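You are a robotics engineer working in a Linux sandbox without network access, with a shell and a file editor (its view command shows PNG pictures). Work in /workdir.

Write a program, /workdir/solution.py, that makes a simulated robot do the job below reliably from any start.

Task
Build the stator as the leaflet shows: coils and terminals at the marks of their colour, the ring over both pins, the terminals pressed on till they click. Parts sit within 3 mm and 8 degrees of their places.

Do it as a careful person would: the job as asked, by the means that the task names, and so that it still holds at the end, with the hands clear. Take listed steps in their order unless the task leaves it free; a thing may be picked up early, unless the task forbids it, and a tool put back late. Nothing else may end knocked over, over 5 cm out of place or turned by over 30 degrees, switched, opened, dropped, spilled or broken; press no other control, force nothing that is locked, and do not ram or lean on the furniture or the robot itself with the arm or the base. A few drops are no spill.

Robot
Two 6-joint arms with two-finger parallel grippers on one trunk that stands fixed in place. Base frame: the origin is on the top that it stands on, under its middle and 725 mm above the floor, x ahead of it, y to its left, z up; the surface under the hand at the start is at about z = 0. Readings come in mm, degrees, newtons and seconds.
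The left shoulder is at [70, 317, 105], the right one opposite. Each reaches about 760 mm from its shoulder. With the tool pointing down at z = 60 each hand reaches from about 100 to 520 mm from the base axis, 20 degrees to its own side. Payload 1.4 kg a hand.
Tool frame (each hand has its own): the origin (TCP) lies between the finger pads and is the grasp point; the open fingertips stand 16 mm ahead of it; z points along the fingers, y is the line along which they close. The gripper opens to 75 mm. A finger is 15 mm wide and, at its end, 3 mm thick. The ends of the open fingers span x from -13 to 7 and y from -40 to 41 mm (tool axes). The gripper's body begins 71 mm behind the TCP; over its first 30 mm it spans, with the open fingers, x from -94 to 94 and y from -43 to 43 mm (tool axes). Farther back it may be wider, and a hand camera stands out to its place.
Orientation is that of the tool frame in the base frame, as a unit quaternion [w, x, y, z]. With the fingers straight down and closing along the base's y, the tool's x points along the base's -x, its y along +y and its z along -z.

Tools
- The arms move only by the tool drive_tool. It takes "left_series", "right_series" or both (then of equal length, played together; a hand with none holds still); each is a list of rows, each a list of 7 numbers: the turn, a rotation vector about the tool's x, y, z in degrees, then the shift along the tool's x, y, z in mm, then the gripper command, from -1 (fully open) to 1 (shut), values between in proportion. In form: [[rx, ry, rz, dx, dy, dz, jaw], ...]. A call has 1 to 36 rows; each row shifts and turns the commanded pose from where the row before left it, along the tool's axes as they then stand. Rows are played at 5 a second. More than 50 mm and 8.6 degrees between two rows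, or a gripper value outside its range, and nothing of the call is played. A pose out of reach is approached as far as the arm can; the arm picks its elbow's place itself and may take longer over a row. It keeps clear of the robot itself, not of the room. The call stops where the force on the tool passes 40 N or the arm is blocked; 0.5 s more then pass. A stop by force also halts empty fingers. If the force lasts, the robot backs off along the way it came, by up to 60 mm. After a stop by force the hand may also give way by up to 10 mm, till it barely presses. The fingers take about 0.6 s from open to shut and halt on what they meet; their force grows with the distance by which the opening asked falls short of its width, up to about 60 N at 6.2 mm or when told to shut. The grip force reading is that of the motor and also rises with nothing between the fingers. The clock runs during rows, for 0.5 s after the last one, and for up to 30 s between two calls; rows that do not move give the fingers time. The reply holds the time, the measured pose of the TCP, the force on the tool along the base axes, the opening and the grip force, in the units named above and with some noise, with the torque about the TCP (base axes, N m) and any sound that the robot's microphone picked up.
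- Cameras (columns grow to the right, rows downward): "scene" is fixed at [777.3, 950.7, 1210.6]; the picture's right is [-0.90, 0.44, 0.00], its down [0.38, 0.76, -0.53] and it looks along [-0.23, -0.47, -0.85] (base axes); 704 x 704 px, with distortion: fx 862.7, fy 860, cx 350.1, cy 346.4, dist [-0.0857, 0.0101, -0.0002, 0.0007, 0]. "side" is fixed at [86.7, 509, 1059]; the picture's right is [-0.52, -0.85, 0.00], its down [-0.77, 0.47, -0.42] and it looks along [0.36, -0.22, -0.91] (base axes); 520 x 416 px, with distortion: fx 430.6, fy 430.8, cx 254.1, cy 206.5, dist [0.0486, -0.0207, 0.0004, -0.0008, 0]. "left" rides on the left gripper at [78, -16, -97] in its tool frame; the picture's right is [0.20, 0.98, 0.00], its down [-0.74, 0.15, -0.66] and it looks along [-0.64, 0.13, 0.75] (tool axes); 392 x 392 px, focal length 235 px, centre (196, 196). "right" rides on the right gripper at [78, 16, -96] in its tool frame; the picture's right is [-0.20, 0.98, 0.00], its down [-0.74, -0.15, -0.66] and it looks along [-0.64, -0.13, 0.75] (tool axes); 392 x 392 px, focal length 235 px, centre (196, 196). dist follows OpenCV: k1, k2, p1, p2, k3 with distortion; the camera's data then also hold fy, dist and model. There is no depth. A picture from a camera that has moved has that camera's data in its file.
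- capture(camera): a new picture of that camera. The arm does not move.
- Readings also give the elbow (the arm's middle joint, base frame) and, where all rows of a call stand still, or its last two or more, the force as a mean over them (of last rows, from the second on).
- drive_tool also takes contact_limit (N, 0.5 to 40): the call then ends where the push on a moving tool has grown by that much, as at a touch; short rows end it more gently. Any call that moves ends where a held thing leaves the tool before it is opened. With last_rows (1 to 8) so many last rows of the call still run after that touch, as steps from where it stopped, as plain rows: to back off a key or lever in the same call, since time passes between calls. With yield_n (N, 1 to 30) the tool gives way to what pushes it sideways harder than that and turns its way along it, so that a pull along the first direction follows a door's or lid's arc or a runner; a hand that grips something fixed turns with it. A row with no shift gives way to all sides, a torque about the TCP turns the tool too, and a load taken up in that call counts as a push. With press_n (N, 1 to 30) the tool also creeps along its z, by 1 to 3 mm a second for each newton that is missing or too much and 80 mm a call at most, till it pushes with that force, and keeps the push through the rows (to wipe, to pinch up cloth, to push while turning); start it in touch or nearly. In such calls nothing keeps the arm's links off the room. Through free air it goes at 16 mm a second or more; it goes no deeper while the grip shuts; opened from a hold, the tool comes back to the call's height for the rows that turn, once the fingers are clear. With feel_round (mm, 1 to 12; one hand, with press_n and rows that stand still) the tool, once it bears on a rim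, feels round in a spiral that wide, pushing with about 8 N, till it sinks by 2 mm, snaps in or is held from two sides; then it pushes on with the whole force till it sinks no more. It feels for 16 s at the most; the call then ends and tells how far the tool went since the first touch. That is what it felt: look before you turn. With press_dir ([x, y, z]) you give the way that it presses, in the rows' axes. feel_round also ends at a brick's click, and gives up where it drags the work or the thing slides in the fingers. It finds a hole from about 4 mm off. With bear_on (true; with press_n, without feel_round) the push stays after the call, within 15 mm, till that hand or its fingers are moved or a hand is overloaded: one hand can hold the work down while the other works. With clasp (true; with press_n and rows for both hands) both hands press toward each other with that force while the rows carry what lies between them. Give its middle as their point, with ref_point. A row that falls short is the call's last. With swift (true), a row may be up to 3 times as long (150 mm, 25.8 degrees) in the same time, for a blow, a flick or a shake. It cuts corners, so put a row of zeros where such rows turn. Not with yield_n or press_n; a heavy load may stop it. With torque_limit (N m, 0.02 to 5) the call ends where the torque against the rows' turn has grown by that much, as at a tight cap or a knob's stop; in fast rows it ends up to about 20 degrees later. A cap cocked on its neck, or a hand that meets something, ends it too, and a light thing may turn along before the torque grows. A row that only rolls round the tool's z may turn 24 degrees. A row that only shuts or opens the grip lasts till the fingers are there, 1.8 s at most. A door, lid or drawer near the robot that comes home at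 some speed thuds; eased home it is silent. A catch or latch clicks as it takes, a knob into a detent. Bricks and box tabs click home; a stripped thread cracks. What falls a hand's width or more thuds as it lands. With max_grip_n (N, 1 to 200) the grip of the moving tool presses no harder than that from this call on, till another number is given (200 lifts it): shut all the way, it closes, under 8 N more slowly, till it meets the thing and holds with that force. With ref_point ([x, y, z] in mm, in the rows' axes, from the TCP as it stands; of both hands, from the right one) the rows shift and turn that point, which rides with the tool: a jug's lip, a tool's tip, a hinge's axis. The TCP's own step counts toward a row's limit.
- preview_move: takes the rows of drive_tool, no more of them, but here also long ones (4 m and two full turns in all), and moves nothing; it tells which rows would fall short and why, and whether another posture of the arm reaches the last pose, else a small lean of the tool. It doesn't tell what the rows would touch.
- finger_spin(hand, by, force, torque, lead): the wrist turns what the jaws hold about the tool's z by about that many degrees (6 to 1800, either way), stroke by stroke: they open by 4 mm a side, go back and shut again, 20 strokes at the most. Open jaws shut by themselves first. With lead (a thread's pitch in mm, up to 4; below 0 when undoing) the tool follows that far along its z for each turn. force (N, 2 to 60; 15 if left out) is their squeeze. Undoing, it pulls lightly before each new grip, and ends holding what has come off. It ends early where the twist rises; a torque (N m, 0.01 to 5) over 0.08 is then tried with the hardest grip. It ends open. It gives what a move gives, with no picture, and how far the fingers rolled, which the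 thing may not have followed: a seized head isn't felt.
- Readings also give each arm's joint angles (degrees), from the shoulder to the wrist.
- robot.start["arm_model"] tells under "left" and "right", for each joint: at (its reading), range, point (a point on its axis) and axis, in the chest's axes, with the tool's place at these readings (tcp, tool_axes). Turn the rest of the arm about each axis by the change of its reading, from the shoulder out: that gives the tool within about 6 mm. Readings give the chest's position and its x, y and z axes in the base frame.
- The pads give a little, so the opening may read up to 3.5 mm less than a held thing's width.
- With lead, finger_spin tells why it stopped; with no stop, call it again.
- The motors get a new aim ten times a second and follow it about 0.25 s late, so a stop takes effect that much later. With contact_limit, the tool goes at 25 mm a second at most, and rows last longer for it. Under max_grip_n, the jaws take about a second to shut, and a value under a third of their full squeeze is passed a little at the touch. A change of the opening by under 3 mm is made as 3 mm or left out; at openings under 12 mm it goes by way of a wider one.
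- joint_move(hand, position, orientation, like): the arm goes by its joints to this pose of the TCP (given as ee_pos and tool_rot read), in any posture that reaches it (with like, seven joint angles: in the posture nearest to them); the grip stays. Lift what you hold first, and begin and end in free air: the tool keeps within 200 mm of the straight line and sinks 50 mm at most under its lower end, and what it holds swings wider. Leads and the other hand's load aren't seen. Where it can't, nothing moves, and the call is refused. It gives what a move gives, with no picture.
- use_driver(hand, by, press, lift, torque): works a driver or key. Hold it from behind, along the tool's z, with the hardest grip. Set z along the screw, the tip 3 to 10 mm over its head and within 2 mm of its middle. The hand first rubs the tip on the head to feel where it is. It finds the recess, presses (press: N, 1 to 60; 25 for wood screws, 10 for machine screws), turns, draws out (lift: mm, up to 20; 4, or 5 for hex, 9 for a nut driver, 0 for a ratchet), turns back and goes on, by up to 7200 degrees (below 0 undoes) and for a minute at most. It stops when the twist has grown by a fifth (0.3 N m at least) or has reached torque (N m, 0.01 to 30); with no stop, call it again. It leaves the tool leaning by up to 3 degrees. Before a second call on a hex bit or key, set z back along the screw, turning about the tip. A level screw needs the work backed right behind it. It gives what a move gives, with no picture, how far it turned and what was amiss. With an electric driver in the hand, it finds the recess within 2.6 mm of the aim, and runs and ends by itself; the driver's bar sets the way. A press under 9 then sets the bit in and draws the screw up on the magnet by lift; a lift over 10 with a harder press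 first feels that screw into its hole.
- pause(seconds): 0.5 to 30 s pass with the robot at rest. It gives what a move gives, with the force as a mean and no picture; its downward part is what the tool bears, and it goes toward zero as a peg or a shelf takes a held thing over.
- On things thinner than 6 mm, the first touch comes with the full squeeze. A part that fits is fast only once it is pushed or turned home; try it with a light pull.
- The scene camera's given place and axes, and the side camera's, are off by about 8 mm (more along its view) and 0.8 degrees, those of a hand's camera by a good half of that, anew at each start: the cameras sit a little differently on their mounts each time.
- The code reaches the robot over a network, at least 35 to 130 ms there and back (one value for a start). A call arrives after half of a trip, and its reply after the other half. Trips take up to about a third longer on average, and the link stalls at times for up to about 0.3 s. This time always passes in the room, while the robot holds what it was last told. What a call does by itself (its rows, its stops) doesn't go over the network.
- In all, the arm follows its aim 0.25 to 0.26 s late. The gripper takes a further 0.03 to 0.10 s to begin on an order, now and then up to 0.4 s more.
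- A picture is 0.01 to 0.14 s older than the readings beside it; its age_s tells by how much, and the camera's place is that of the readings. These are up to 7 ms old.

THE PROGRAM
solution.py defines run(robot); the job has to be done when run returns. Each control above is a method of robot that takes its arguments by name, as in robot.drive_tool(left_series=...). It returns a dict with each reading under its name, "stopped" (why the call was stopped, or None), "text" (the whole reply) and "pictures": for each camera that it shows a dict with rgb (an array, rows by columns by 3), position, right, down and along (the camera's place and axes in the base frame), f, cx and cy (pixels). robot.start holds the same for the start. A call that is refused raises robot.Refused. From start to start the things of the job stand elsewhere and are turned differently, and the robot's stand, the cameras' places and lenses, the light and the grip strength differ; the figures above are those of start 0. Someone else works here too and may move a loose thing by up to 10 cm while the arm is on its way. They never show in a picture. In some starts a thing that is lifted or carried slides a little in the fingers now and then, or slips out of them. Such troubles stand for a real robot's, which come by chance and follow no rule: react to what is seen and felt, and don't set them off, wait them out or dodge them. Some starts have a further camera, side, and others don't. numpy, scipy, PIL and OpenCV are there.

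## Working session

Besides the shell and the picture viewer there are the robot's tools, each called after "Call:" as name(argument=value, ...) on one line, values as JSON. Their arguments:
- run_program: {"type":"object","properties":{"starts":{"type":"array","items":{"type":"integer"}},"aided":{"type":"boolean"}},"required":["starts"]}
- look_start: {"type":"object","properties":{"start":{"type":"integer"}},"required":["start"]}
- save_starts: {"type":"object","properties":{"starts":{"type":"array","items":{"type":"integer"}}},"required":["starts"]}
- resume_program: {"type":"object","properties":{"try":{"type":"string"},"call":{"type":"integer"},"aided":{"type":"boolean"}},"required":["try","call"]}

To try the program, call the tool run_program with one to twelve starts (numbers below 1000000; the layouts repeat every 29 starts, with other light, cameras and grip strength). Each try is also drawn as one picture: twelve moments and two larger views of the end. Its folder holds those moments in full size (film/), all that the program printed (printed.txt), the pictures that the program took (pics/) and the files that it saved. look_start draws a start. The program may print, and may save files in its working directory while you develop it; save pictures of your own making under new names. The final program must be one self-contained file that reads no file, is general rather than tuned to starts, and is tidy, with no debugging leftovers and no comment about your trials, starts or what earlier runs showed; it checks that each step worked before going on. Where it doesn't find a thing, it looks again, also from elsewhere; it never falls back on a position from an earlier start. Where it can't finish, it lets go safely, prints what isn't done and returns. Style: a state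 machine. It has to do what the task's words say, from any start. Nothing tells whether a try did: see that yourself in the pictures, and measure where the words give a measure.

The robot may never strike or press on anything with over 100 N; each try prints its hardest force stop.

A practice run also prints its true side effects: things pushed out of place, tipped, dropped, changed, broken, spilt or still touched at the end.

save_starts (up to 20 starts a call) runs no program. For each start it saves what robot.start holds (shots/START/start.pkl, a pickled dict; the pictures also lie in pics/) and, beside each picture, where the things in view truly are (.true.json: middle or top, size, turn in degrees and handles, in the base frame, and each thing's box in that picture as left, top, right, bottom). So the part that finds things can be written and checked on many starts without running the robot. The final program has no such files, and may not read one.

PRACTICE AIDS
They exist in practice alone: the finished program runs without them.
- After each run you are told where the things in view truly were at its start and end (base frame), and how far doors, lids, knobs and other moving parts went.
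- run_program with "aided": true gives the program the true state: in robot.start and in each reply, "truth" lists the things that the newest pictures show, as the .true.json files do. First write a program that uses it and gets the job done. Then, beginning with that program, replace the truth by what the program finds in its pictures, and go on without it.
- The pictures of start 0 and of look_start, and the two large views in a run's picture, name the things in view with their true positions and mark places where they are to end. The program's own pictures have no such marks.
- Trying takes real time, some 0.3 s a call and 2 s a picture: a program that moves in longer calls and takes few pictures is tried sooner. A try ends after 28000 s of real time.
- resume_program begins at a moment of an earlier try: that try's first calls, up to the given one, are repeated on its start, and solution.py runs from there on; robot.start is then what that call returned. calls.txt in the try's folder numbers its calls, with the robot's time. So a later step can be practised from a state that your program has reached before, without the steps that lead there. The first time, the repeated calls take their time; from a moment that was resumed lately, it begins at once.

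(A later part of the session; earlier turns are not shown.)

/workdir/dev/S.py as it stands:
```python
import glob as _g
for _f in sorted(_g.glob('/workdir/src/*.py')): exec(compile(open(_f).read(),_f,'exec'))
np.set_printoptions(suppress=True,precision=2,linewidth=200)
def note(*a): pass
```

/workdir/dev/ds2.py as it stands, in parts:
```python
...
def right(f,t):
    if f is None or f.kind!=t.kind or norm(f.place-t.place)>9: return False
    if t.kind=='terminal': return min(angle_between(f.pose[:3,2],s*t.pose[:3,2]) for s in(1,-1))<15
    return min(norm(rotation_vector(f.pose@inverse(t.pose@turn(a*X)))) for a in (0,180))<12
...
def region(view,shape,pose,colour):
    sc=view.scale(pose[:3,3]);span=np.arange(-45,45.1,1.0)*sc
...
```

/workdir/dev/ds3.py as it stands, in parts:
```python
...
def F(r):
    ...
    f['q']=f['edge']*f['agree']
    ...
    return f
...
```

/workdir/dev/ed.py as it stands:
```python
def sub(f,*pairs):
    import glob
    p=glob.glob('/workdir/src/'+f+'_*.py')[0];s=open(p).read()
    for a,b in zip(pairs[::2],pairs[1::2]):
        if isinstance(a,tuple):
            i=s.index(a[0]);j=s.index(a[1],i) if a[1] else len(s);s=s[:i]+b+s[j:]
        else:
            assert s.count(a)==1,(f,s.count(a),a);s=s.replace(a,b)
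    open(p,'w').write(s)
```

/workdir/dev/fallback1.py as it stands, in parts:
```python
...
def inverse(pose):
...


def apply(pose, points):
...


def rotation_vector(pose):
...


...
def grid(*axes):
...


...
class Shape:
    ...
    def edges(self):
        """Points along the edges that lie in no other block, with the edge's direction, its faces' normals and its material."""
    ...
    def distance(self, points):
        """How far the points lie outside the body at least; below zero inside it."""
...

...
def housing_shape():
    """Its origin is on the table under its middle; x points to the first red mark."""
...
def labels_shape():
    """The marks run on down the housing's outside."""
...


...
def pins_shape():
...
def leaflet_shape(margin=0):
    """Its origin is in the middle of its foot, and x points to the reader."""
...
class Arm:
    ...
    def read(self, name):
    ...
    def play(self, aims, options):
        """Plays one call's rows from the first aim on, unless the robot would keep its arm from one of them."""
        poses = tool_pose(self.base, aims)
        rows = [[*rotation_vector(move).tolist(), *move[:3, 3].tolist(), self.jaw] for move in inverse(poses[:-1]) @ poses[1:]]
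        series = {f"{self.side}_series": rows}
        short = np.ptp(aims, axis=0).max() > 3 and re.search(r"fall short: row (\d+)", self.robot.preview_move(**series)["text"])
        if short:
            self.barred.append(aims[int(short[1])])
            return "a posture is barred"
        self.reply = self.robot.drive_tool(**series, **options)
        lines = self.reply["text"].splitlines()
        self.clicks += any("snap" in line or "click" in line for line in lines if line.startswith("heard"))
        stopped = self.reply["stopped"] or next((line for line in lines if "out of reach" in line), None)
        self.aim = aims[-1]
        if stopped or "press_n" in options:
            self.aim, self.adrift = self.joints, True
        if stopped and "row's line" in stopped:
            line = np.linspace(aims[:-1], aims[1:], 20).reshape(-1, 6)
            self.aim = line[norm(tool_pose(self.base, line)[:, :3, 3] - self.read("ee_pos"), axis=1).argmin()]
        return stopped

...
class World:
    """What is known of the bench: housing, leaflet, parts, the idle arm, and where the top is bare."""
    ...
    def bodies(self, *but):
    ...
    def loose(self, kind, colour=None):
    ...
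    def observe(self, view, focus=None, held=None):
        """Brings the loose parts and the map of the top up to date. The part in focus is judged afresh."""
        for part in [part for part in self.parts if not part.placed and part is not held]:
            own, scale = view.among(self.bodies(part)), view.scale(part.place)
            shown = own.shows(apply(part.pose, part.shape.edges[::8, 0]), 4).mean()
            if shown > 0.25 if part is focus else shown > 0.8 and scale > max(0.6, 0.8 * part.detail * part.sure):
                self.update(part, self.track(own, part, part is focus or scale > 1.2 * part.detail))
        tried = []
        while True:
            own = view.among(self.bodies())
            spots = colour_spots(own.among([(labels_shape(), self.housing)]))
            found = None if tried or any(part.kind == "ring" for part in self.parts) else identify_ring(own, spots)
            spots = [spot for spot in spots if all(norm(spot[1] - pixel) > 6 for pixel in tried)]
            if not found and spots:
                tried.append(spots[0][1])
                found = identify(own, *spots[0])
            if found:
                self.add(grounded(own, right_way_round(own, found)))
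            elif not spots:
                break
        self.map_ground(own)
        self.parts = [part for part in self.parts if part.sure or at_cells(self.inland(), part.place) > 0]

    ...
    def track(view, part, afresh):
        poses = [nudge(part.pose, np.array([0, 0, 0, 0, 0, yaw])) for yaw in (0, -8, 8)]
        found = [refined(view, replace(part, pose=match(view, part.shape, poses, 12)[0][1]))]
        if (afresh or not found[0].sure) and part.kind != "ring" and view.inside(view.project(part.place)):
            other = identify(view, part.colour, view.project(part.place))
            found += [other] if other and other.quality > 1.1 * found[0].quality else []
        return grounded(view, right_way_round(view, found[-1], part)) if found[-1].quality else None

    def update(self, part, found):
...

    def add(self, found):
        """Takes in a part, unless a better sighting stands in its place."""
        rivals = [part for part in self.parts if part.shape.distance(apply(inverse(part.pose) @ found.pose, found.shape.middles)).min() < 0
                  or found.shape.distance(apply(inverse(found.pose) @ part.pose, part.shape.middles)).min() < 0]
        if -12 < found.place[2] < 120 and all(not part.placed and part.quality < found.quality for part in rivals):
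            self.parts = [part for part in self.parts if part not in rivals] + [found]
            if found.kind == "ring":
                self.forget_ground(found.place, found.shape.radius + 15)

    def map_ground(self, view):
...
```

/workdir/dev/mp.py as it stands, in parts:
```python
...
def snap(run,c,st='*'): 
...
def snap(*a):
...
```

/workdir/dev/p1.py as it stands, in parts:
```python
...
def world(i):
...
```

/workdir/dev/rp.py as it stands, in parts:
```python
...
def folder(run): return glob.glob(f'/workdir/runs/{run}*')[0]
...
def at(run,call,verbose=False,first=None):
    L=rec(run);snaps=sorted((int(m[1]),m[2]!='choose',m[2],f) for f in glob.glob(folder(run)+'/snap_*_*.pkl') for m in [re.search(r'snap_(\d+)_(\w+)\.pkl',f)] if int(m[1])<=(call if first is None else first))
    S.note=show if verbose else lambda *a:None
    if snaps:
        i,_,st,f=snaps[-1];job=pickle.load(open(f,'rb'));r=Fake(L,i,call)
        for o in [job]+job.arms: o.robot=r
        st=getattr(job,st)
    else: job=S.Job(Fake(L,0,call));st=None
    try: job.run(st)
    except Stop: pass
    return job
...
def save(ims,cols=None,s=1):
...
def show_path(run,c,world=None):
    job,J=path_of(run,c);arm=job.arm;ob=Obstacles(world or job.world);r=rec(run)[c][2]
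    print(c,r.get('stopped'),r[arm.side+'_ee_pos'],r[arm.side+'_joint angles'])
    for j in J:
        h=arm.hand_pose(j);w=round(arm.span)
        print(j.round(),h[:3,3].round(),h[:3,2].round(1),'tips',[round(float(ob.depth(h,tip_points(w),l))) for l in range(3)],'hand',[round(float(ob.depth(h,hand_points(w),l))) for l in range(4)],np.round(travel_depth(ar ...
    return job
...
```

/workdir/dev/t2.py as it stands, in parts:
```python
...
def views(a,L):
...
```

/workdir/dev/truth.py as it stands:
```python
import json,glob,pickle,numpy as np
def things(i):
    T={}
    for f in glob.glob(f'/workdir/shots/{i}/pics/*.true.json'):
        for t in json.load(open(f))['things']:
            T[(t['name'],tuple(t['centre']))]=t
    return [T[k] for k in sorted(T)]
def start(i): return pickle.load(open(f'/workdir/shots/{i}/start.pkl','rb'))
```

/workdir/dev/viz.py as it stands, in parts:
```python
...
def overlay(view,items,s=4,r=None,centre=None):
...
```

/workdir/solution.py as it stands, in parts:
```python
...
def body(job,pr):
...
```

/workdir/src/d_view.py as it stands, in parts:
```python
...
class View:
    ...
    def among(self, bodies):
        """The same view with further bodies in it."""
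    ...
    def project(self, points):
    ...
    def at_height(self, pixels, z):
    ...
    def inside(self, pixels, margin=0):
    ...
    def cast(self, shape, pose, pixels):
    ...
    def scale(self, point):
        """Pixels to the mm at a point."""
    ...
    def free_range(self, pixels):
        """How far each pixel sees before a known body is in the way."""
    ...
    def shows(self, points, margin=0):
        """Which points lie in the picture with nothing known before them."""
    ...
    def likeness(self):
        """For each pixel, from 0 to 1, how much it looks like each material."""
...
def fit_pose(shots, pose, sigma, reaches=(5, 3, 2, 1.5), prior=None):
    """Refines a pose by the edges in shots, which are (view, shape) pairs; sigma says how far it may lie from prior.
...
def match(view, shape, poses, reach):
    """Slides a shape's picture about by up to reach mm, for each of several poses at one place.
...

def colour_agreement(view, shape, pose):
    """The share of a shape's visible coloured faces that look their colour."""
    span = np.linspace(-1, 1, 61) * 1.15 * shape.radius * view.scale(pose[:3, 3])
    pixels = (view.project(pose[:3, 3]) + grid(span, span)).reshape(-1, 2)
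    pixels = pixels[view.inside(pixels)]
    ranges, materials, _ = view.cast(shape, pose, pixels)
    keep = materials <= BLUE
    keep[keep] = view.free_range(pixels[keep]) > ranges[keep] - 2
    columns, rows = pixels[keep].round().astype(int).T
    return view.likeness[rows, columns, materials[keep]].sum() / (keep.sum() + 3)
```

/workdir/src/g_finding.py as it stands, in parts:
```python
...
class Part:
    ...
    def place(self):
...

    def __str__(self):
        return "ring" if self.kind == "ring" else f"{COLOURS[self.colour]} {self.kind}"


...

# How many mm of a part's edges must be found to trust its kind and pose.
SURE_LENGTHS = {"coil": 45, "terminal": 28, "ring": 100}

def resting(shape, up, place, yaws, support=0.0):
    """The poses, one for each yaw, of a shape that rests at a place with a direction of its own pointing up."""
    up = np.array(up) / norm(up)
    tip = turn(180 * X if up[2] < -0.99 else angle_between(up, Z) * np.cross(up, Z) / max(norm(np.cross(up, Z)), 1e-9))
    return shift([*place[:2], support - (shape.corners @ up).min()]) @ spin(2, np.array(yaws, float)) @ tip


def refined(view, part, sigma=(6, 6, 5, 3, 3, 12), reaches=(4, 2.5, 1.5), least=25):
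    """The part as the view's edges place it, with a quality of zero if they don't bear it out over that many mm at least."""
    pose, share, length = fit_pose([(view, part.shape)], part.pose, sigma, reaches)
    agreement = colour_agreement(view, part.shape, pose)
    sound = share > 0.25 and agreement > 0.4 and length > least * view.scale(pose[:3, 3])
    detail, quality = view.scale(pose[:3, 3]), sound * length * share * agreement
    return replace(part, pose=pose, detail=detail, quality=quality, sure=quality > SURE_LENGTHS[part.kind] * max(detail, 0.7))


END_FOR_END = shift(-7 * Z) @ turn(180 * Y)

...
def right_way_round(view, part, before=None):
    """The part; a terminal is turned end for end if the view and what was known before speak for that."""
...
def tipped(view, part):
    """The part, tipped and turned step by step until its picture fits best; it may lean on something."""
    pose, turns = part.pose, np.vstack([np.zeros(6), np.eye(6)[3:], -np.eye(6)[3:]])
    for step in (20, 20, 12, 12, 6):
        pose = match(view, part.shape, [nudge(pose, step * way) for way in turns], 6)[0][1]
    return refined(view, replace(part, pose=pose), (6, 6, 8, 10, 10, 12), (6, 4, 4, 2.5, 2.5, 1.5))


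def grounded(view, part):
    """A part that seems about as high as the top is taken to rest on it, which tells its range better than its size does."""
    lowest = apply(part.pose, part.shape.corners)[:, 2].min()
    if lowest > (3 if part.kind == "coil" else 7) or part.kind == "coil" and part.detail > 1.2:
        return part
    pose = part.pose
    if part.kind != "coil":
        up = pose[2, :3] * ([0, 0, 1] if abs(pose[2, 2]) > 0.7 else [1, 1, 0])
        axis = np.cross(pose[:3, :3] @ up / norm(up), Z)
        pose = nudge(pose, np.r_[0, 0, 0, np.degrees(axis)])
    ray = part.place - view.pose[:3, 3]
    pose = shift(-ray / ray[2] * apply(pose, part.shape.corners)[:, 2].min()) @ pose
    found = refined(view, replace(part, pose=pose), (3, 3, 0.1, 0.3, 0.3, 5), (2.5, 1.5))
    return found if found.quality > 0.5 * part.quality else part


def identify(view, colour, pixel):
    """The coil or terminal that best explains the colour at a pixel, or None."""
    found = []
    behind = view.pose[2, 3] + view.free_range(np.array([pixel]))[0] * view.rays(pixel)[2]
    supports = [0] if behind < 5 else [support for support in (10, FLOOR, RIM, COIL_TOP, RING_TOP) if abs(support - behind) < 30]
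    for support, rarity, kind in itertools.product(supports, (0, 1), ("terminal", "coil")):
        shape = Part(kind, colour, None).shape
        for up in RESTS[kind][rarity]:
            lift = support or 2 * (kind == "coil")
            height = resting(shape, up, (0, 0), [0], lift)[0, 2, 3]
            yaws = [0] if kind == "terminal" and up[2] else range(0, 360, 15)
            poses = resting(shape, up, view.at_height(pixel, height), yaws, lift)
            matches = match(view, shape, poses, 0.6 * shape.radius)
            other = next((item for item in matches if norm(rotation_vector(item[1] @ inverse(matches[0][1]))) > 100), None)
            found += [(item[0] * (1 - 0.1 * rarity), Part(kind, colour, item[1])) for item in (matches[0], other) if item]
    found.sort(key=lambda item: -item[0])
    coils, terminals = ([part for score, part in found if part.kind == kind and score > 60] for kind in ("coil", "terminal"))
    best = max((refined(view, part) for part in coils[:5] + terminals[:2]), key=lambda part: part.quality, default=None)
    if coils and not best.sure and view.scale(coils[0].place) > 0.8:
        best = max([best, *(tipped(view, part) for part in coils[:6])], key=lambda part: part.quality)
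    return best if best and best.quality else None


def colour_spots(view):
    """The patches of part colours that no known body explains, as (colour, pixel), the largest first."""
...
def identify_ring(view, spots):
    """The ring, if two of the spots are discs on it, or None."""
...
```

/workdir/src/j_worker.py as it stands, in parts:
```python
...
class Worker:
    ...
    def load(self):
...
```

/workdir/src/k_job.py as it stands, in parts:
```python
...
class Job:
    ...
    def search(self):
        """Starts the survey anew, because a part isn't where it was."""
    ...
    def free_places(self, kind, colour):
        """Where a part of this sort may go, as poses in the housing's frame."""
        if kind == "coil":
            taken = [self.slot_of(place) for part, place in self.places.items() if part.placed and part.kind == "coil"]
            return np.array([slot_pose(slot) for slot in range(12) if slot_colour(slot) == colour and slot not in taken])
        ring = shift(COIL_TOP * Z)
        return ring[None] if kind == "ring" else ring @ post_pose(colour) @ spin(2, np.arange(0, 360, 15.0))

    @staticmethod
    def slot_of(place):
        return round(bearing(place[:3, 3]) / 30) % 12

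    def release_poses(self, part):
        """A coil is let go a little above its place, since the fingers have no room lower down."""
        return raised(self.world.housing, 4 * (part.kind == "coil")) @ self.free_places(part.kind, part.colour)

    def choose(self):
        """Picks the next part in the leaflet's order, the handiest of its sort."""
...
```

```bash
cd /workdir/dev && cat > ds4.py <<'E'
"""negatives"""
from ds2 import *
from truth import things
from ds3 import F
out=[]
for run in sys.argv[2:]:
    L=rec(run);job=snap(run,'end');V=views(job.arm,L);H=job.world.housing;st=int(run.split('start')[1])%29
    fixed=[(housing_shape(),H),(pins_shape(),H),(leaflet_shape(6),job.world.leaflet),(labels_shape(),H)]
    T=things(st);P=np.array([t['centre'] for t in T]);rad=np.array([90 if 'ring' in t['name'] else 45 for t in T])
    first=min(int(m[1]) for m in re.finditer(r'\[\d+ \d+s p(\d+)\] shut',open(folder(run)+'/log.txt').read()))
    for p in range(1,first+1):
        if not hasattr(V[p],'hand'): continue
        v=V[p].among(fixed)
        for col,pixel in colour_spots(v):
            if (norm(v.project(P)-pixel,axis=1)<rad*np.array([v.scale(q) for q in P])).any(): continue
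            found=[]
            for rarity,kind in itertools.product((0,1),('terminal','coil')):
                shape=Part(kind,col,None).shape
                for up in RESTS[kind][rarity]:
                    lift=2*(kind=='coil');height=resting(shape,up,(0,0),[0],lift)[0,2,3]
                    poses=resting(shape,up,v.at_height(pixel,height),[0] if kind=='terminal' and up[2] else range(0,360,15),lift)
                    found+=[(i[0],Part(kind,col,i[1])) for i in match(v,shape,poses,0.6*shape.radius)[:1]]
            found.sort(key=lambda i:-i[0]);rows=[]
            for kind,n in(('coil',4),('terminal',2)):
              for s,c in [f for f in found if f[1].kind==kind and f[0]>60][:n]:
                pose,share,length=fit_pose([(v,c.shape)],c.pose,(6,6,3,1.5,1.5,12),(4,2.5,1.5))
                r=dict(kind=c.kind,match=s,share=share,length=length,scale=v.scale(pose[:3,3]),reg=region(v,c.shape,pose,col),pose=pose);r.update(F(r));rows.append(r)
            if rows:
                b=max(rows,key=lambda r:r['iou']**2*r['edge']);out.append((run,p,col,b))
pickle.dump(out,open(f'/workdir/dev/dn_{sys.argv[1]}.pkl','wb'))
E
(python3 ds4.py a 029_start5 029_start2 027_start21 027_start7 030_start32 > x.out 2>&1 &) ; time python3 ds4.py b 029_start8 029_start13 027_start1 024_start0 030_start64; sleep 15; cat x.out; cat > x.py <<'E'
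from S import *
import pickle,glob
N=[o for f in glob.glob('dn_*.pkl') for o in pickle.load(open(f,'rb'))];print(len(N))
for run,p,col,b in sorted(N,key=lambda o:-o[3]['iou']**2*o[3]['edge'])[:25]: print(run,p,col,b['kind'],b['pose'][:3,3].round(),b['pose'][2,:3].round(1),*['%s %.2f'%(k,b[k]) for k in('scale','length','share','agree','iou','q')])
E
python3 x.py
```

```text
25
027_start1 18 2 coil [ 323. -355.   25.] [-0.6 -0.   0.8] scale 1.05 length 59.15 share 0.38 agree 0.98 iou 0.76 q 22.01
029_start2 17 2 coil [ 257. -293.   19.] [-1.  0. -0.] scale 1.21 length 78.52 share 0.25 agree 1.00 iou 0.61 q 19.43
029_start2 14 2 coil [ 301. -313.   25.] [0.3 1.  0. ] scale 0.53 length 16.63 share 0.63 agree 0.98 iou 0.74 q 10.26
027_start21 10 1 coil [194. 536.  34.] [ 1. -0. -0.] scale 0.70 length 85.97 share 0.17 agree 0.27 iou 0.55 q 3.99
030_start64 14 1 coil [530.  -2.  35.] [ 1. -0. -0.] scale 0.71 length 20.61 share 0.31 agree 0.40 iou 0.63 q 2.56
029_start8 23 2 coil [ 22. 647.  24.] [-0.6  0.   0.8] scale 0.78 length 60.57 share 0.23 agree 0.77 iou 0.41 q 10.91
030_start64 6 1 coil [621.  55.  32.] [ 1.  0. -0.] scale 0.46 length 47.33 share 0.14 agree 0.48 iou 0.57 q 3.18
027_start1 19 2 coil [-171.  398.    8.] [-0.  0.  1.] scale 0.59 length 43.43 share 0.09 agree 0.45 iou 0.72 q 1.85
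030_start32 23 2 coil [ 582. -739.   24.] [-1.  0. -0.] scale 0.68 length 7.36 share 0.34 agree 0.98 iou 0.89 q 2.46
029_start2 10 2 coil [ 42. 457.  34.] [0.3 1.  0. ] scale 0.67 length 36.94 share 0.24 agree 0.68 iou 0.47 q 6.01
030_start64 7 1 coil [568.  17.  28.] [0.3 1.  0. ] scale 0.42 length 38.64 share 0.11 agree 0.38 iou 0.52 q 1.57
024_start0 25 2 coil [-73. 743.  23.] [-0.7  0.  -0.7] scale 0.92 length 9.37 share 0.20 agree 0.44 iou 0.67 q 0.83
029_start5 14 2 coil [   3. -549.   17.] [-0.  0.  1.] scale 0.60 length 26.76 share 0.11 agree 0.94 iou 0.41 q 2.85
024_start0 20 2 terminal [-35. 667.   7.] [ 1.  0. -0.] scale 0.69 length 24.59 share 0.46 agree 0.90 iou 0.19 q 10.22
027_start21 30 2 coil [ 55. 556.  36.] [-0.7  0.  -0.7] scale 0.74 length 58.74 share 0.17 agree 0.82 iou 0.20 q 8.05
027_start21 30 1 coil [120. 488.  19.] [-0.8 -0.6 -0. ] scale 0.83 length 36.59 share 0.07 agree 0.25 iou 0.37 q 0.66
030_start64 11 1 coil [681. 100.  12.] [ 0.  0. -1.] scale 0.44 length 29.62 share 0.05 agree 0.50 iou 0.41 q 0.78
030_start64 13 1 coil [574. -32.  21.] [-0.7 -0.  -0.7] scale 0.50 length 44.29 share 0.07 agree 0.53 iou 0.26 q 1.69
030_start64 14 1 coil [713. 111.  49.] [-0. -0.  1.] scale 0.48 length 17.62 share 0.04 agree 0.41 iou 0.52 q 0.29
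029_start13 21 1 coil [-259. -351.   13.] [-1.  0.  0.] scale 0.57 length 28.73 share 0.06 agree 0.46 iou 0.31 q 0.75
030_start64 12 1 coil [558.   7.  19.] [-0.8 -0.6 -0. ] scale 0.78 length 23.06 share 0.05 agree 0.49 iou 0.35 q 0.58
027_start21 3 1 coil [ 80. 542.  28.] [-0. -0. -1.] scale 0.62 length 32.53 share 0.04 agree 0.31 iou 0.29 q 0.44
027_start21 3 1 coil [ 34. 537.  20.] [-0.8 -0.6  0. ] scale 0.62 length 21.46 share 0.05 agree 0.34 iou 0.27 q 0.39
027_start1 20 2 coil [125. 650.  41.] [ 0. -0.  1.] scale 0.83 length 12.02 share 0.04 agree 0.07 iou 0.24 q 0.04
027_start21 25 2 coil [ 289. -394.   28.] [0. 0. 1.] scale 0.66 length 0.00 share 0.00 agree 0.99 iou 0.94 q 0.00
real	0m17.579s
user	0m15.765s
sys	0m1.380s
```

```bash
cd /workdir/dev && python3 - <<'E'
from ed import sub
sub('d',('def colour_agreement',None),'''def faces_seen(view, shape, pose, radius):
    """For the pixels within radius mm of a shape that no known body hides: its material, their likeness, and whether a body is behind."""
    span = np.linspace(-1, 1, 61) * radius * view.scale(pose[:3, 3])
    offsets = grid(span, span).reshape(-1, 2)
    pixels = view.project(pose[:3, 3]) + offsets[norm(offsets, axis=1) <= span[-1]]
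    pixels = pixels[view.inside(pixels)]
    (ranges, materials, _), free = view.cast(shape, pose, pixels), view.free_range(pixels)
    keep = free >= ranges - 2
    columns, rows = pixels[keep].round().astype(int).T
    return materials[keep], view.likeness[rows, columns]


def colour_agreement(view, shape, pose):
    """The share of a shape's visible coloured faces that look their colour."""
    materials, looks = faces_seen(view, shape, pose, 1.15 * shape.radius)
    coloured = materials <= BLUE
    return looks[coloured, materials[coloured]].sum() / (coloured.sum() + 3)


def colour_overlap(view, shape, pose, colour):
    """How well a shape's faces and the picture's colours cover each other, from 0 to 1; its colour or copper beside it counts against."""
    materials, looks = faces_seen(view, shape, pose, 34)
    own = materials != NOTHING
    return looks[own, materials[own]].sum() / (own.sum() + looks[~own][:, [colour, COPPER]].sum() + 3)
''')
sub('d','''    """For the pixels within radius mm of a shape that no known body hides: its material, their likeness, and whether a body is behind."""''',
'''    """The material and the likeness of the pixels within radius mm of a shape, but for those that show another known body."""''',
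'''    (ranges, materials, _), free = view.cast(shape, pose, pixels), view.free_range(pixels)
    keep = free >= ranges - 2
''','''    ranges, materials, _ = view.cast(shape, pose, pixels)
    keep = view.free_range(pixels) >= ranges - 2
''')
sub('g',('# How many mm of a part','def resting'),'',
('def refined(','END_FOR_END ='),'''def refined(view, part, sigma, reaches=(4, 2.5, 1.5), least=25):
    """The part as the view's edges place it, with a quality of zero if they don't bear it out over that many mm at least."""
    pose, share, length = fit_pose([(view, part.shape)], part.pose, sigma, reaches)
    detail, agreement = view.scale(pose[:3, 3]), colour_agreement(view, part.shape, pose)
    quality = (share > 0.25 and agreement > 0.4 and length > least * detail) * length * share * agreement
    return replace(part, pose=pose, detail=detail, quality=quality, sure=quality > 100 * max(detail, 0.7))


def sighted(view, part, sigma=(6, 6, 4, 1.5, 1.5, 12), reaches=(4, 2.5, 1.5)):
    """Like refined, for a part that lies by itself: it has to explain all colour about it, and so fainter edges will do."""
    if part.kind == "ring":
        return refined(view, part, sigma, reaches)
    pose, share, length = fit_pose([(view, part.shape)], part.pose, sigma, reaches)
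    detail, overlap = view.scale(pose[:3, 3]), colour_overlap(view, part.shape, pose, part.colour)
    outline = length / max(detail, 0.7) / (120 if part.kind == "coil" else 20)
    quality = (share > 0.15 and overlap > 0.45 and outline > 0.4) * length * share * overlap ** 2
    return replace(part, pose=pose, detail=detail, quality=quality, sure=share > 0.22 and overlap > 0.6 and outline > 1)


''',
'''    return refined(view, replace(part, pose=pose), (6, 6, 8, 10, 10, 12), (6, 4, 4, 2.5, 2.5, 1.5))''',
'''    return sighted(view, replace(part, pose=pose), (6, 6, 8, 10, 10, 12), (6, 4, 4, 2.5, 2.5, 1.5))''',
'''    found = refined(view, replace(part, pose=pose), (3, 3, 0.1''','''    found = sighted(view, replace(part, pose=pose), (3, 3, 0.1''',
'''            matches = match(view, shape, poses, 0.6 * shape.radius)''','''            matches = match(view, shape, poses, 0.8 * shape.radius)''',
'''            found += [(item[0] * (1 - 0.1 * rarity), Part(kind, colour, item[1])) for item in (matches[0], other) if item]''',
'''            found += [(item[0] * (1 - 0.05 * rarity), Part(kind, colour, item[1])) for item in (matches[0], other) if item]''',
('    best = max((refined(view, part) for part in coils[:5]','    return best if best and best.quality else None'),
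'''    best = max((sighted(view, part) for part in coils[:8] + terminals[:3]), key=lambda part: part.quality, default=None)
    if coils and not best.sure and view.scale(coils[0].place) > 0.8:
        leaning = max((tipped(view, part) for part in coils[:6]), key=lambda part: part.quality)
        best = leaning if leaning.quality > 1.5 * best.quality else best
''')
sub('h','''        found = [refined(view, replace(part, pose=match''','''        found = [sighted(view, replace(part, pose=match''',
('        tried = []\n','        self.map_ground(own)'),'''        if not any(part.kind == "ring" for part in self.parts):
            own = view.among(self.bodies(*self.loose("terminal")))
            self.add(own, identify_ring(own, self.spots(own)))
        tried = []
        while True:
            own = view.among(self.bodies())
            spots = [spot for spot in self.spots(own) if all(norm(spot[1] - pixel) > 6 for pixel in tried)]
            if not spots:
                break
            tried.append(spots[0][1])
            self.add(own, identify(own, *spots[0]))
''',
'''    @staticmethod
    def track(''','''    def spots(self, view):
        return colour_spots(view.among([(labels_shape(), self.housing)]))

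    @staticmethod
    def track(''',
('    def add(self, found):','        if -12 <'),'''    def add(self, view, found):
        """Takes in the part that was found in a view, unless a better sighting stands in its place."""
        if found is None:
            return
        found = grounded(view, right_way_round(view, found))
        rivals = [part for part in self.parts if max(part.share_in(found), found.share_in(part)) > 0.15]
''')
sub('g','''    def __str__(self):''','''    def share_in(self, other):
        """How much of it lies within another part."""
        if norm(self.place - other.place) > self.shape.radius + other.shape.radius:
            return 0.0
        return (other.shape.distance(apply(inverse(other.pose) @ self.pose, self.shape.edges[::5, 0])) < 0).mean()

    def __str__(self):''')
E
grep -n "refined(" ../src/*.py | cut -c1-170
cat > ds5.py <<'E'
"""full observe on labelled views"""
from ds2 import *
import time,collections
for run in sys.argv[2:]:
    D=pickle.load(open(f'/workdir/dev/ds_{run}.pkl','rb'));L=rec(run);job=snap(run,'end');V=views(job.arm,L);H=job.world.housing;C=collections.Counter();t0=time.time()
    caps=[x for x in L if x[0]=='capture']
    for p in range(3,len(V),int(sys.argv[1])):
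        if not hasattr(V[p],'hand') or V[p].width<40: continue
        w=World();w.housing,w.leaflet=H,job.world.leaflet;w.observe(V[p]);v=V[p].among(w.bodies(*w.parts))
        T=caps[p-1][2]['truth'];T=T['things'] if isinstance(T,dict) else T
        lab=[Part(k,c,q) for k,c,q,ps,_ in D if p in ps]
        for f in w.parts:
            if not any(t['name'].endswith(str(f)) and norm(f.place[:2]-t['centre'][:2])<35 for t in T): C['false',f.sure]+=1;print(run,p,'FALSE',f,f.place.round(),f.sure,round(f.quality),round(f.detail,2))
        for t in lab:
            if v.scale(t.place)<0.75 or v.among([(o.shape,o.pose) for o in lab if o is not t]).shows(apply(t.pose,t.shape.edges[::8,0]),4).mean()<0.9: continue
            f=min((f for f in w.parts if f.colour==t.colour and norm(f.place-t.place)<25),key=lambda f:norm(f.place-t.place),default=None)
            k='missed' if f is None else ('right' if right(f,t) else 'wrong',f.sure);C[k]+=1
            if k[0]!='right': print(run,p,k,t,t.place.round(),t.pose[2,:3].round(1),round(v.scale(t.place),2),f and (str(f),(f.place-t.place).round(),f.pose[2,:3].round(1),round(norm(rotation_vector(f.pose@inverse(t.pose))))),flush=True)
    print(run,dict(C),round(time.time()-t0),flush=True)
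E
(timeout 560 python3 ds5.py 2 030_start32 030_start37 > x.out 2>&1 &) ; timeout 560 python3 ds5.py 2 030_start42 030_start64; sleep 10; cat x.out
```

```text
../src/g_finding.py:111:def refined(view, part, sigma, reaches=(4, 2.5, 1.5), least=25):
../src/g_finding.py:122:        return refined(view, part, sigma, reaches)
../src/g_finding.py:247:                found.append(refined(view, Part("ring", RED, pose), (6, 6, 4, 2, 2, 6), (6, 4, 2.5, 1.5)))
../src/g_finding.py:255:    fits = [refined(view, Part("ring", RED, pose), (8, 8, 6, 6, 6, 6), (8, 6, 4, 2.5, 1.5)) for _, pose in match(view, ring_shape(), poses, 35)[:3
../src/j_worker.py:113:        found = refined(view, replace(ring, pose=place), (1, 1, 1, 0.5, 0.5, 1), (3, 2, 1.5))
../src/j_worker.py:215:            return refined(own, replace(part, pose=pose), spread * np.array(HOLD_SPREADS[part.kind]), reaches, 10)
../src/k_job.py:350:        fits = [refined(view, replace(part, pose=raised(place, lift)), sigma, (3, 2, 1.5), 15) for view in views for lift in lifts]
030_start42 19 FALSE blue coil [ 647. -257.   18.] False 5 0.6
030_start42 95 FALSE yellow terminal [109.  75.   8.] False 6 0.95
030_start42 97 FALSE yellow terminal [115.  69.  14.] False 6 1.32
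030_start42 {('right', np.True_): 131, ('false', np.False_): 3, ('right', np.False_): 1} 242
030_start64 5 FALSE blue coil [542. 413.  18.] False 3 0.46
030_start64 7 FALSE yellow terminal [ 232. -115.    8.] False 2 0.44
030_start64 33 ('wrong', np.True_) yellow coil [534. 187.  25.] [-0. -0.  1.] 0.81 ('yellow coil', array([-11.,  -8.,   1.]), array([ 0.,  0., -1.]), 180)
030_start64 41 FALSE yellow coil [490.  67.  14.] False 7 1.68
030_start64 55 FALSE blue coil [220. -82.  28.] False 3 0.93
030_start64 95 missed red coil [377. 515.  18.] [-1. -0.  0.] 0.83 None
030_start64 {('false', np.False_): 4, ('right', np.True_): 76, ('wrong', np.True_): 1, ('right', np.False_): 9, 'missed': 1} 174
030_start32 7 FALSE yellow coil [ 379. -580.   23.] False 4 0.47
030_start32 25 FALSE yellow coil [ 368. -727.   26.] False 16 0.94
030_start32 61 FALSE blue terminal [346. 165.  14.] False 2 1.42
030_start32 63 FALSE blue terminal [349. 166.   8.] False 1 1.37
030_start32 85 FALSE red coil [ 403. -511.   15.] False 4 0.72
030_start32 {('right', np.True_): 107, ('false', np.False_): 5, ('right', np.False_): 4} 199
030_start37 7 missed red coil [392.  29.  25.] [ 0. -0.  1.] 0.78 None
030_start37 21 FALSE yellow coil [85. 42. 14.] False 5 0.94
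030_start37 29 ('wrong', np.True_) yellow coil [431. 402.  30.] [-0.  0.  1.] 0.83 ('yellow coil', array([13.,  5., -5.]), array([0., 0., 1.]), 149)
030_start37 37 FALSE yellow terminal [634. 510.   8.] True 2 0.7
030_start37 39 FALSE blue coil [600. 503.  38.] False 10 0.89
030_start37 41 FALSE red terminal [245. 357.   8.] True 8 1.74
030_start37 61 ('wrong', np.False_) blue coil [526. 369.  27.] [0. 0. 1.] 0.79 ('blue coil', array([-5.,  5., -2.]), array([ 0., -0.,  1.]), 46)
030_start37 63 FALSE yellow terminal [318. 442.   8.] True 9 1.85
030_start37 109 FALSE yellow coil [422. -30.  88.] False 18 1.5
030_start37 119 FALSE yellow coil [309. 356.  14.] False 7 1.27
030_start37 119 missed red coil [309. 355.  13.] [0.3 1.  0. ] 1.26 None
030_start37 119 missed yellow terminal [336. 339.   8.] [ 1. -0.  0.] 1.19 None
```

```bash
cd /workdir/dev && python3 - <<'E'
from ed import sub
sub('g',('    outline = length / max(detail, 0.7)','END_FOR_END ='),'''    outline = length / max(detail, 0.7) / (120 if part.kind == "coil" else 20)
    sound = share > 0.15 and overlap > 0.45 and outline > 0.4 and colour_agreement(view, part.shape, pose) > 0.25
    sure = sound and share > 0.22 and overlap > 0.6 and outline > 1 and view.shows(apply(pose, 1.5 * part.shape.corners)).mean() > 0.7
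    return replace(part, pose=pose, detail=detail, quality=sound * length * share * overlap ** 2, sure=sure)


''')
E
cat > x.py <<'E'
from ds2 import *
ims=[]
for run,p,pl in (('030_start64',33,[534,187,25]),('030_start37',29,[431,402,30]),('030_start37',119,[320,350,13]),('030_start37',41,[235,355,13]),('030_start37',63,[318,430,13]),('030_start64',95,[377,515,18]),('030_start32',25,[368,-727,10]),('030_start37',7,[392,29,25])):
    L=rec(run);job=snap(run,'end');V=views(job.arm,L);w=World();w.housing,w.leaflet=job.world.housing,job.world.leaflet;v=V[p];w.observe(v)
    near=[q for q in w.parts if norm(q.place-pl)<45];print(run,p,[(str(q),q.place.round(),q.sure,round(q.quality)) for q in near])
    r,s=45,3;x,y=v.project(np.array(pl,float)).round().astype(int).clip(0,391)
    ims+=[cv2.resize(np.pad(np.uint8(v.rgb),((r,r),(r,r),(0,0)))[y:y+2*r,x:x+2*r],None,None,s,s,cv2.INTER_CUBIC),np.pad(np.array(overlay(v,[(q.shape,q.pose) for q in near],s)),((s*r,s*r),(s*r,s*r),(0,0)))[s*y:s*y+2*s*r,s*x:s*x+2*s*r]]
save(ims,4)
E
python3 x.py
```

```text
030_start64 33 [('yellow coil', array([523., 179.,  26.]), np.True_, 15)]
030_start37 29 [('yellow coil', array([444., 407.,  26.]), np.True_, 16)]
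030_start37 119 [('yellow coil', array([353., 327.,  20.]), np.False_, 5), ('red coil', array([309., 356.,  15.]), np.True_, 105)]
030_start37 41 [('red terminal', array([245., 357.,   8.]), np.True_, 8)]
030_start37 63 [('yellow terminal', array([318., 442.,   8.]), np.True_, 9), ('yellow coil', array([316., 416.,  23.]), np.False_, 53)]
030_start64 95 []
030_start32 25 [('yellow coil', array([ 368., -727.,   26.]), np.False_, 16)]
030_start37 7 []
```

View /workdir/v/a.png

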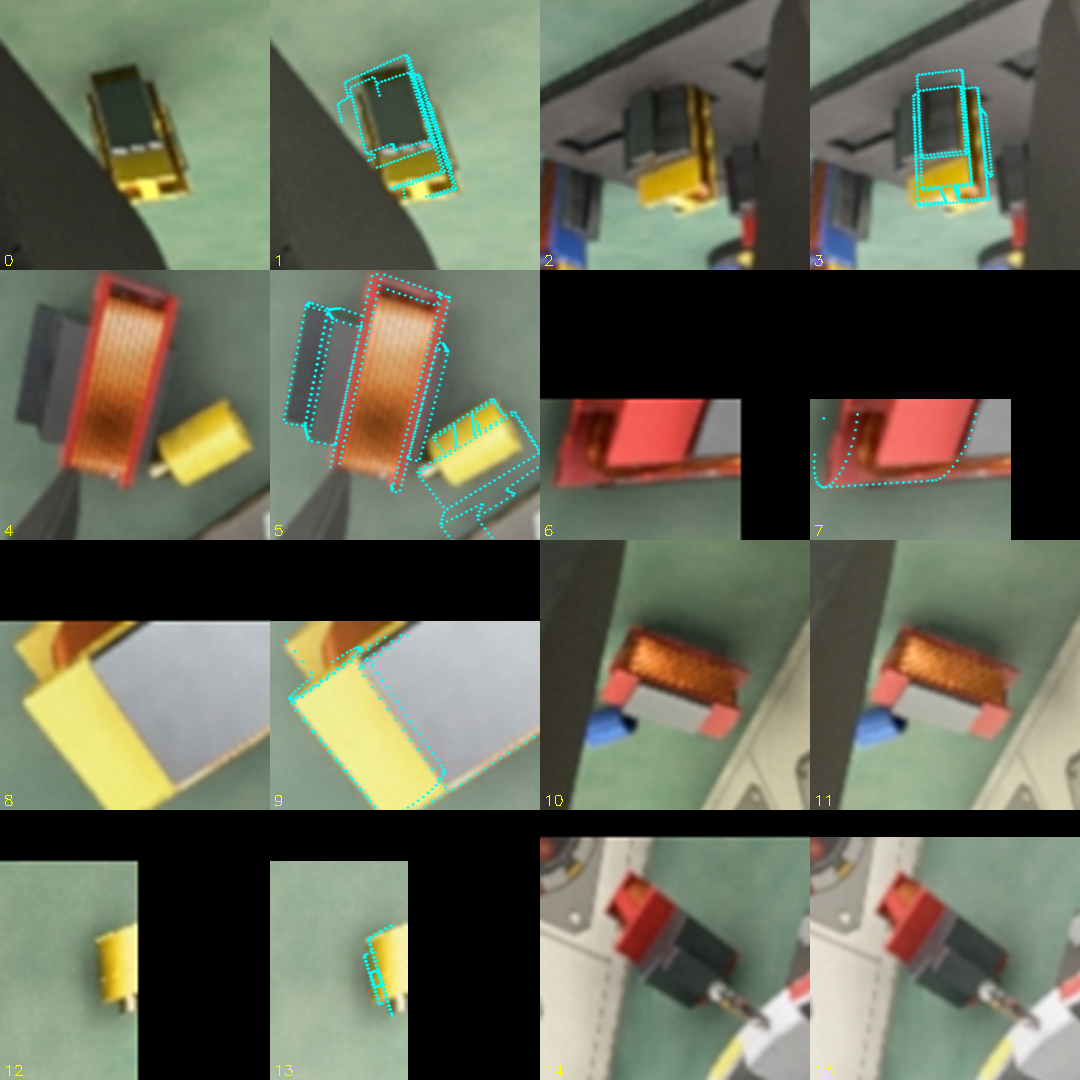

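```bash
cd /workdir/dev && cat > x.py <<'E'
from ds2 import *
run,p,pl='030_start64',95,np.array([377,515,18.])
L=rec(run);job=snap(run,'end');V=views(job.arm,L);w=World();w.housing,w.leaflet=job.world.housing,job.world.leaflet;v=V[p].among(w.bodies())
print(v.project(pl),w.spots(v),v.pose[:3,3])
for c,px in w.spots(v):
    f=identify(v,c,px);print(c,px,f and (str(f),f.place.round(),f.quality,f.sure))
for run,ps,pl in (('029_start8',(73,76,91,92,104,107,108),[590,355,25]),('029_start13',(20,92,93,96,112,113,116),[115,-129,17]),('029_start5',(179,182,221,224,225,230,231,242),[313,-494,14])):
    L=rec(run);job=snap(run,'end');V=views(job.arm,L)
    for p in ps:
        w=World();w.housing,w.leaflet=job.world.housing,job.world.leaflet;w.observe(V[p])
        print(run,p,[(str(q),q.place.round().tolist(),q.pose[2,:3].round(1).tolist(),bool(q.sure),round(q.quality)) for q in w.parts if norm(q.place-pl)<40])
E
python3 x.py
```

```text
[144.94 229.21] [(1, array([174.95, 150.83])), (0, array([126.61, 231.91]))] [216.64 357.26 204.09]
1 [174.95 150.83] ('yellow coil', array([279., 451.,  19.]), np.float64(85.36860808922717), np.True_)
0 [126.61 231.91] ('red coil', array([374., 514.,  20.]), np.float64(7.531369136958236), np.False_)
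029_start8 73 [('yellow coil', [599.0, 373.0, 26.0], [-0.0, -0.0, 1.0], False, 20)]
029_start8 76 [('yellow coil', [587.0, 366.0, 9.0], [-0.0, -0.1, 1.0], False, 20)]
029_start8 91 [('yellow coil', [599.0, 374.0, 26.0], [0.0, -0.0, 1.0], False, 20)]
029_start8 92 [('yellow coil', [600.0, 375.0, 26.0], [0.0, 0.0, 1.0], False, 18)]
029_start8 104 [('yellow coil', [577.0, 336.0, 26.0], [-0.0, -0.0, 1.0], False, 28)]
029_start8 107 [('yellow coil', [576.0, 336.0, 26.0], [-0.0, -0.0, 1.0], False, 31)]
029_start8 108 [('yellow coil', [577.0, 339.0, 26.0], [-0.0, -0.0, 1.0], False, 27)]
029_start13 20 [('blue coil', [116.0, -130.0, 18.0], [-1.0, 0.0, 0.0], True, 22)]
029_start13 92 [('blue coil', [115.0, -130.0, 18.0], [-1.0, -0.0, 0.0], True, 23)]
029_start13 93 [('blue coil', [117.0, -129.0, 17.0], [-1.0, 0.0, 0.0], False, 22)]
029_start13 96 [('blue coil', [116.0, -130.0, 18.0], [-1.0, -0.0, 0.0], True, 22)]
029_start13 112 [('blue coil', [118.0, -129.0, 18.0], [-1.0, 0.0, -0.0], True, 23)]
029_start13 113 [('blue coil', [119.0, -130.0, 18.0], [-1.0, 0.0, 0.0], False, 19)]
029_start13 116 [('blue coil', [118.0, -129.0, 18.0], [-1.0, 0.0, 0.0], True, 22)]
029_start5 179 [('red terminal', [313.0, -494.0, 14.0], [-0.0, 0.0, 1.0], True, 7)]
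029_start5 182 [('red terminal', [313.0, -492.0, 14.0], [-0.0, 0.0, 1.0], True, 8)]
029_start5 221 [('blue terminal', [312.0, -494.0, 14.0], [-0.0, 0.0, 1.0], False, 3)]
029_start5 224 [('blue terminal', [313.0, -495.0, 14.0], [-0.0, 0.0, 1.0], True, 8)]
029_start5 225 [('blue terminal', [313.0, -493.0, 14.0], [0.0, -0.0, 1.0], True, 6)]
029_start5 230 [('blue terminal', [313.0, -494.0, 14.0], [-0.0, 0.0, 1.0], True, 10)]
029_start5 231 [('blue terminal', [313.0, -493.0, 14.0], [-0.0, -0.0, 1.0], False, 5)]
029_start5 242 [('blue terminal', [312.0, -493.0, 14.0], [-0.0, 0.0, 1.0], True, 9)]
```

```bash
cd /workdir/dev && dev=1; ./lg 029_start5 752 790 | cut -c1-150; ./lg 029_start5 410 470 | cut -c1-150; cat > x.py <<'E'
from why import *
for run,c in (('029_start13',519),('029_start5',768),('029_start5',777)):
    fs=sorted(int(re.search(r'snap_(\d+)',f)[1]) for f in glob.glob(folder(run)+'/snap_*_choose.pkl'));c2=min(f for f in fs if f>=c)
    job=snap(run,c2,'choose');print(run,c,c2,job.arm.barred and np.round(job.arm.barred),job.arm.aim.round())
    L=rec(run)
    for i in range(c-6,c+1): print(i,L[i][0],L[i][2].get(job.arm.side+'_joint angles'),L[i][2]['text'][:230].replace('\n',' ') if L[i][0]=='preview_move' else '')
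E
python3 x.py
```

```text
[757 1001s p143] MEASURE yellow coil [-0.1 -0.4  0.6 -1.1 -0.4 -0.1] [80, 82, 45, 0, 0, 0, 50, 37, 0, 0, 0, 0]
[757 1001s p143] MEASURE blue coil [ 0.3  0.4  7.5 -1.1 -2.8 -1.6] [22, 22, 23, 20, 13, 0, 22, 0, 0, 0, 0, 0]
[757 1001s p143] STATE check_seat
[758 1001s p144] MEASURE blue coil [-0.1  0.2 -1.9 -1.1  0.3 -0.8] [20, 0, 0, 0, 0, 0]
[758 1001s p144] STATE check_coils
[764 1009s p146] MEASURE yellow coil [ 0.3 -0.4  0.7 -1.5 -1.3 -0. ] [80, 82, 26, 0, 0, 0, 54, 47, 24, 0, 0, 0]
[764 1009s p146] MEASURE blue coil [ 0.4  0.2  8.7 -1.3 -1.6 -0.9] [19, 19, 19, 18, 12, 0, 0, 0, 0, 0, 0, 0]
[764 1009s p146] MEASURE yellow coil [ 0.3  0.3  1.2 -0.9 -0.8  0.1] [82, 82, 81, 0, 0, 0, 64, 58, 48, 0, 0, 0]
[764 1009s p146] MEASURE yellow coil [ 0.6  0.5  0.9  0.8 -3.  -1.5] [37, 35, 40, 0, 0, 0, 59, 60, 0, 0, 0, 0]
[764 1009s p146] MEASURE red coil [ 0.3  0.3 -0.4  0.6 -0.4  0.3] [58, 57, 0, 0, 0, 0, 55, 53, 55, 16, 0, 0]
[764 1009s p146] MEASURE blue coil [ 1.5  0.3 -0.9 -1.4 -2.5 -0. ] [19, 19, 17, 17, 15, 12, 0, 0, 0, 0, 0, 0]
[764 1009s p146] MEASURE blue coil [ 0.3 -0.2  0.   0.2 -0.4  0.3] [24, 22, 0, 0, 0, 0, 39, 41, 34, 0, 0, 0]
[764 1009s p146] MEASURE red coil [-0.8  0.  -2.6 -0.   2.7 -0.9] [20, 19, 19, 15, 0, 0, 24, 0, 0, 0, 0, 0]
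[764 1009s p146] MEASURE blue coil [-0.   0.1 -0.2 -0.2 -0.7 -0.2] [22, 0, 0, 0, 0, 0, 100, 98, 98, 91, 19, 0]
[764 1009s p146] MEASURE red coil [ 1.3 -0.8  0.7  0.  -2.7  0.4] [34, 32, 0, 0, 0, 0, 54, 40, 39, 0, 0, 0]
[764 1009s p146] MEASURE red coil [ 1.5  0.7 -0.2  1.1 -2.6 -1. ] [28, 28, 26, 0, 0, 0, 17, 0, 0, 0, 0, 0]
[764 1009s p146] MEASURE yellow coil [-0.6 -0.7  0.7 -0.7 -0.3  1.1] [61, 59, 56, 0, 0, 0, 86, 62, 0, 0, 0, 0]
[764 1009s p146] take ring [ 80.8 115.1   0. ] [-0. -0.  1.] -141.45 212.50 0.00 grasp 98 0 1.57 [-290.9  356.8  -93.     0.2   -0.1   79.4]
[765 1009s p146] STOPPED a posture is barred [-0.5  0.1  0.1]
[766 1009s p146] STOPPED a posture is barred [-0.5  0.1  0.1]
[767 1009s p146] STOPPED a posture is barred [-0.5  0.1  0.1]
[768 1009s p146] STOPPED a posture is barred [-0.5  0.1  0.1]
[768 1009s p146] PRINT Trouble: there is no clear way.
[768 1009s p146] STATE recover
[773 1023s p147] take ring [ 79.  115.4   0. ] [ 0. -0.  1.] -141.53 234.40 0.00 grasp 70 None 7.04 [-58.4  70.1 -65.6 -12.4 -40.3   5.6]
[774 1023s p147] STOPPED a posture is barred [ 0.4 -0.7  0.7]
[775 1023s p147] STOPPED a posture is barred [ 0.4 -0.7  0.7]
[776 1023s p147] STOPPED a posture is barred [ 0.4 -0.7  0.7]
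[777 1023s p147] STOPPED a posture is barred [ 0.4 -0.7  0.7]
[777 1023s p147] PRINT Trouble: there is no clear way.
[777 1023s p147] STATE recover
[782 1028s p148] take ring [ 80.7 116.3  -0. ] [-0.  0.  1.] -141.38 311.97 0.00 grasp 60 None 8.13 [ 48.9  31.4 -80.1   5.   14.1  -3.7]
[785 1031s p149] take ring [ 81.1 115.5   0. ] [ 0. -0.  1.] -141.50 179.20 0.00 grasp 60 None 6.62 [ 0.6 -0.7 -0.1 -0.   0.3 -0.1]
[410 556s p82] shut 17.90 50. [0.4 0.1 1.2]
[413 558s p83] hold 81.29 [-0.1 -0.  -0.2 -0.4  0.1 -0.2] 17.90
[413 558s p83] in hand [-0.3 -0.  -0.5 -0.4  0.1 -0.2]
[413 558s p83] STATE insert_coil
[416 561s p83] STOPPED row 4 (right hand): the held thing left the tool; the commanded pose is now the measured one [-2.  -1.1 -1.7]
[416 561s p83] PRINT Trouble: the yellow coil has slipped out.
[416 561s p83] STATE recover
[416 561s p83] STATE search
[416 561s p83] STATE survey
[422 565s p86] survey [356.  -4.   0.] 17 14
[422 565s p86] PRINT Trouble: there is no way to take the yellow coil.
[422 565s p86] STATE recover
[424 568s p86] take yellow coil [356.1  17.   13.5] [ 0.3 -1.   0. ] 16.50 58.72 0.00 grasp 65 None 14.41 [  8.5  12.1 -85.8  28.5  -4.  -40. ]
[427 571s p87] take yellow coil [357.4  16.   13.5] [ 0.2 -1.   0. ] 16.48 114.57 0.00 grasp 65 None 12.65 [ 1.7 -1.3  0.3  1.2  2.2  0.4]
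[433 578s p87] shut 34.50 49.7 [ 0.1 -0.7  0.2]
[436 580s p88] hold 120.32 [-0.2 -0.1  1.7  0.1  3.5  0.1] 34.50
[436 580s p88] in hand [-1.  -0.1  0.9  0.1  3.5  0.1]
[436 580s p88] STATE set_down
[440 589s p89] hold 104.09 [ 0.6  0.4  0.5 -1.  -3.  -0.3] 34.40
[443 593s p89] STOPPED row 5 (right hand) [ 1.5 -3.7 -0.3]
[443 593s p89]   down True [ 1.1 -0.9  1.8 -0.5 -0.   0.3]
[444 595s p89]   opened 28.30 [-0.5  1.  -0.6]
[446 596s p89]   lifted 56.40
[448 598s p90] take yellow coil [ 315.6 -493.2   15.3] [ 0.2 -1.   0. ] 133.77 191.38 0.00 grasp 22 None 8.05 [ -14.9  -21.2   -5.6   12.8   68.5 -164
[452 606s p91] take yellow coil [ 316.8 -492.4   14.8] [ 0.2 -1.  -0. ] 133.67 127.03 0.00 grasp 22 None 6.56 [ 1.   0.7 -1.2  1.3 -0.4 -0.4]
[459 616s p91] shut 18.00 49.1 [-1.6 -1.1  2.4]
[462 618s p92] hold 48.59 [-1.9  0.5  1.8 -0.5 -0.3 -0.8] 18.00
[462 618s p92] in hand [-0.6  0.5  2.7 -0.5 -0.3 -0.8]
[462 618s p92] STATE set_down
[466 624s p93] hold 21.30 [ 0.1 -0.1  0.9 -0.6  1.7  0.4] 18.00
[470 628s p93] STOPPED row 5 (right hand) [-0.2  0.6  1.1]
[470 628s p93]   down True [ 0.6 -0.   1.5 -0.3 -0.4 -0. ]
029_start13 519 521 [] [107. -11. 119.  88. -12.  68.]
513 capture None 
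514 preview_move None every row is in reach
515 drive_tool [103.7, -21.5, 0.0, 132.1, 77.6, 110.2, -56.4] 
516 capture None 
517 preview_move None every row is in reach
518 drive_tool [107.0, -11.5, 0.0, 122.1, 84.9, 102.3, -67.7] 
519 capture None 
029_start5 768 770 [[ 85.  42.  41.  83.   0. -63.]
 [ 85.  52.  45.  79.   0. -63.]
 [ 85.  41.  40.  82.   0. -63.]
 [ 85.  41.  40.  82.   0. -63.]] [ 12.  13.  75.  89.   0. -69.]
762 preview_move None every row is in reach
763 drive_tool [11.9, 12.2, 0.0, 87.3, 77.6, 89.5, 69.6] 
764 capture None 
765 preview_move None right hand would fall short: row 15, 18 (row 15: the arm would meet the other arm; short by 4.0 mm and 1.0 degrees; no clear posture reaches the last pose from here; it does with the tool turned by [28.0, 11.0, 1.0] degrees about 
766 preview_move None right hand would fall short: row 21 (row 21: the arm would meet the robot's body; short by 26.0 mm and 3.0 degrees; no clear posture reaches the last pose from here; it does with the tool turned by [28.0, 11.0, 1.0] degrees about 
767 preview_move None right hand would fall short: row 17, 18, 19, 20 (row 17: the arm would meet the other arm; short by 26.0 mm and 3.0 degrees; no clear posture reaches the last pose from here; it does with the tool turned by [28.0, 11.0, 1.0] degre
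768 preview_move None right hand would fall short: row 17, 18, 19, 20 (row 17: the arm would meet the other arm; short by 26.0 mm and 3.0 degrees; no clear posture reaches the last pose from here; it does with the tool turned by [28.0, 11.0, 1.0] degre
029_start5 777 779 [[ 85.  42.  41.  83.   0. -63.]
 [ 85.  52.  45.  79.   0. -63.]
 [ 85.  41.  40.  82.   0. -63.]
 [ 85.  41.  40.  82.   0. -63.]
 [ 77.  45.  58.  75.   7. -86.]
 [ 81.  46.  55.  75.   1. -89.]
 [ 77.  45.  58.  75.   7. -86.]
 [ 77.  45.  58.  75.   7. -86.]] [ 58.  36.  64.  87.  42. -67.]
771 preview_move None every row is in reach
772 drive_tool [57.7, 36.5, 0.0, 73.4, 77.4, 48.6, 67.7] 
773 capture None 
774 preview_move None right hand would fall short: row 5, 6 (row 5: the arm would meet the robot's body; short by 5.0 mm and 2.0 degrees; no clear posture reaches the last pose from here; it does with the tool turned by [24.0, 18.0, 1.0] degrees about 
775 preview_move None right hand would fall short: row 10 (row 10: the arm would meet the robot's body; short by 12.0 mm and 1.0 degrees; no clear posture reaches the last pose from here; it does with the tool turned by [24.0, 18.0, 1.0] degrees about 
776 preview_move None right hand would fall short: row 5, 6 (row 5: the arm would meet the robot's body; short by 5.0 mm and 2.0 degrees; no clear posture reaches the last pose from here; it does with the tool turned by [24.0, 18.0, 1.0] degrees about 
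777 preview_move None right hand would fall short: row 5, 6 (row 5: the arm would meet the robot's body; short by 5.0 mm and 2.0 degrees; no clear posture reaches the last pose from here; it does with the tool turned by [24.0, 18.0, 1.0] degrees about 
```

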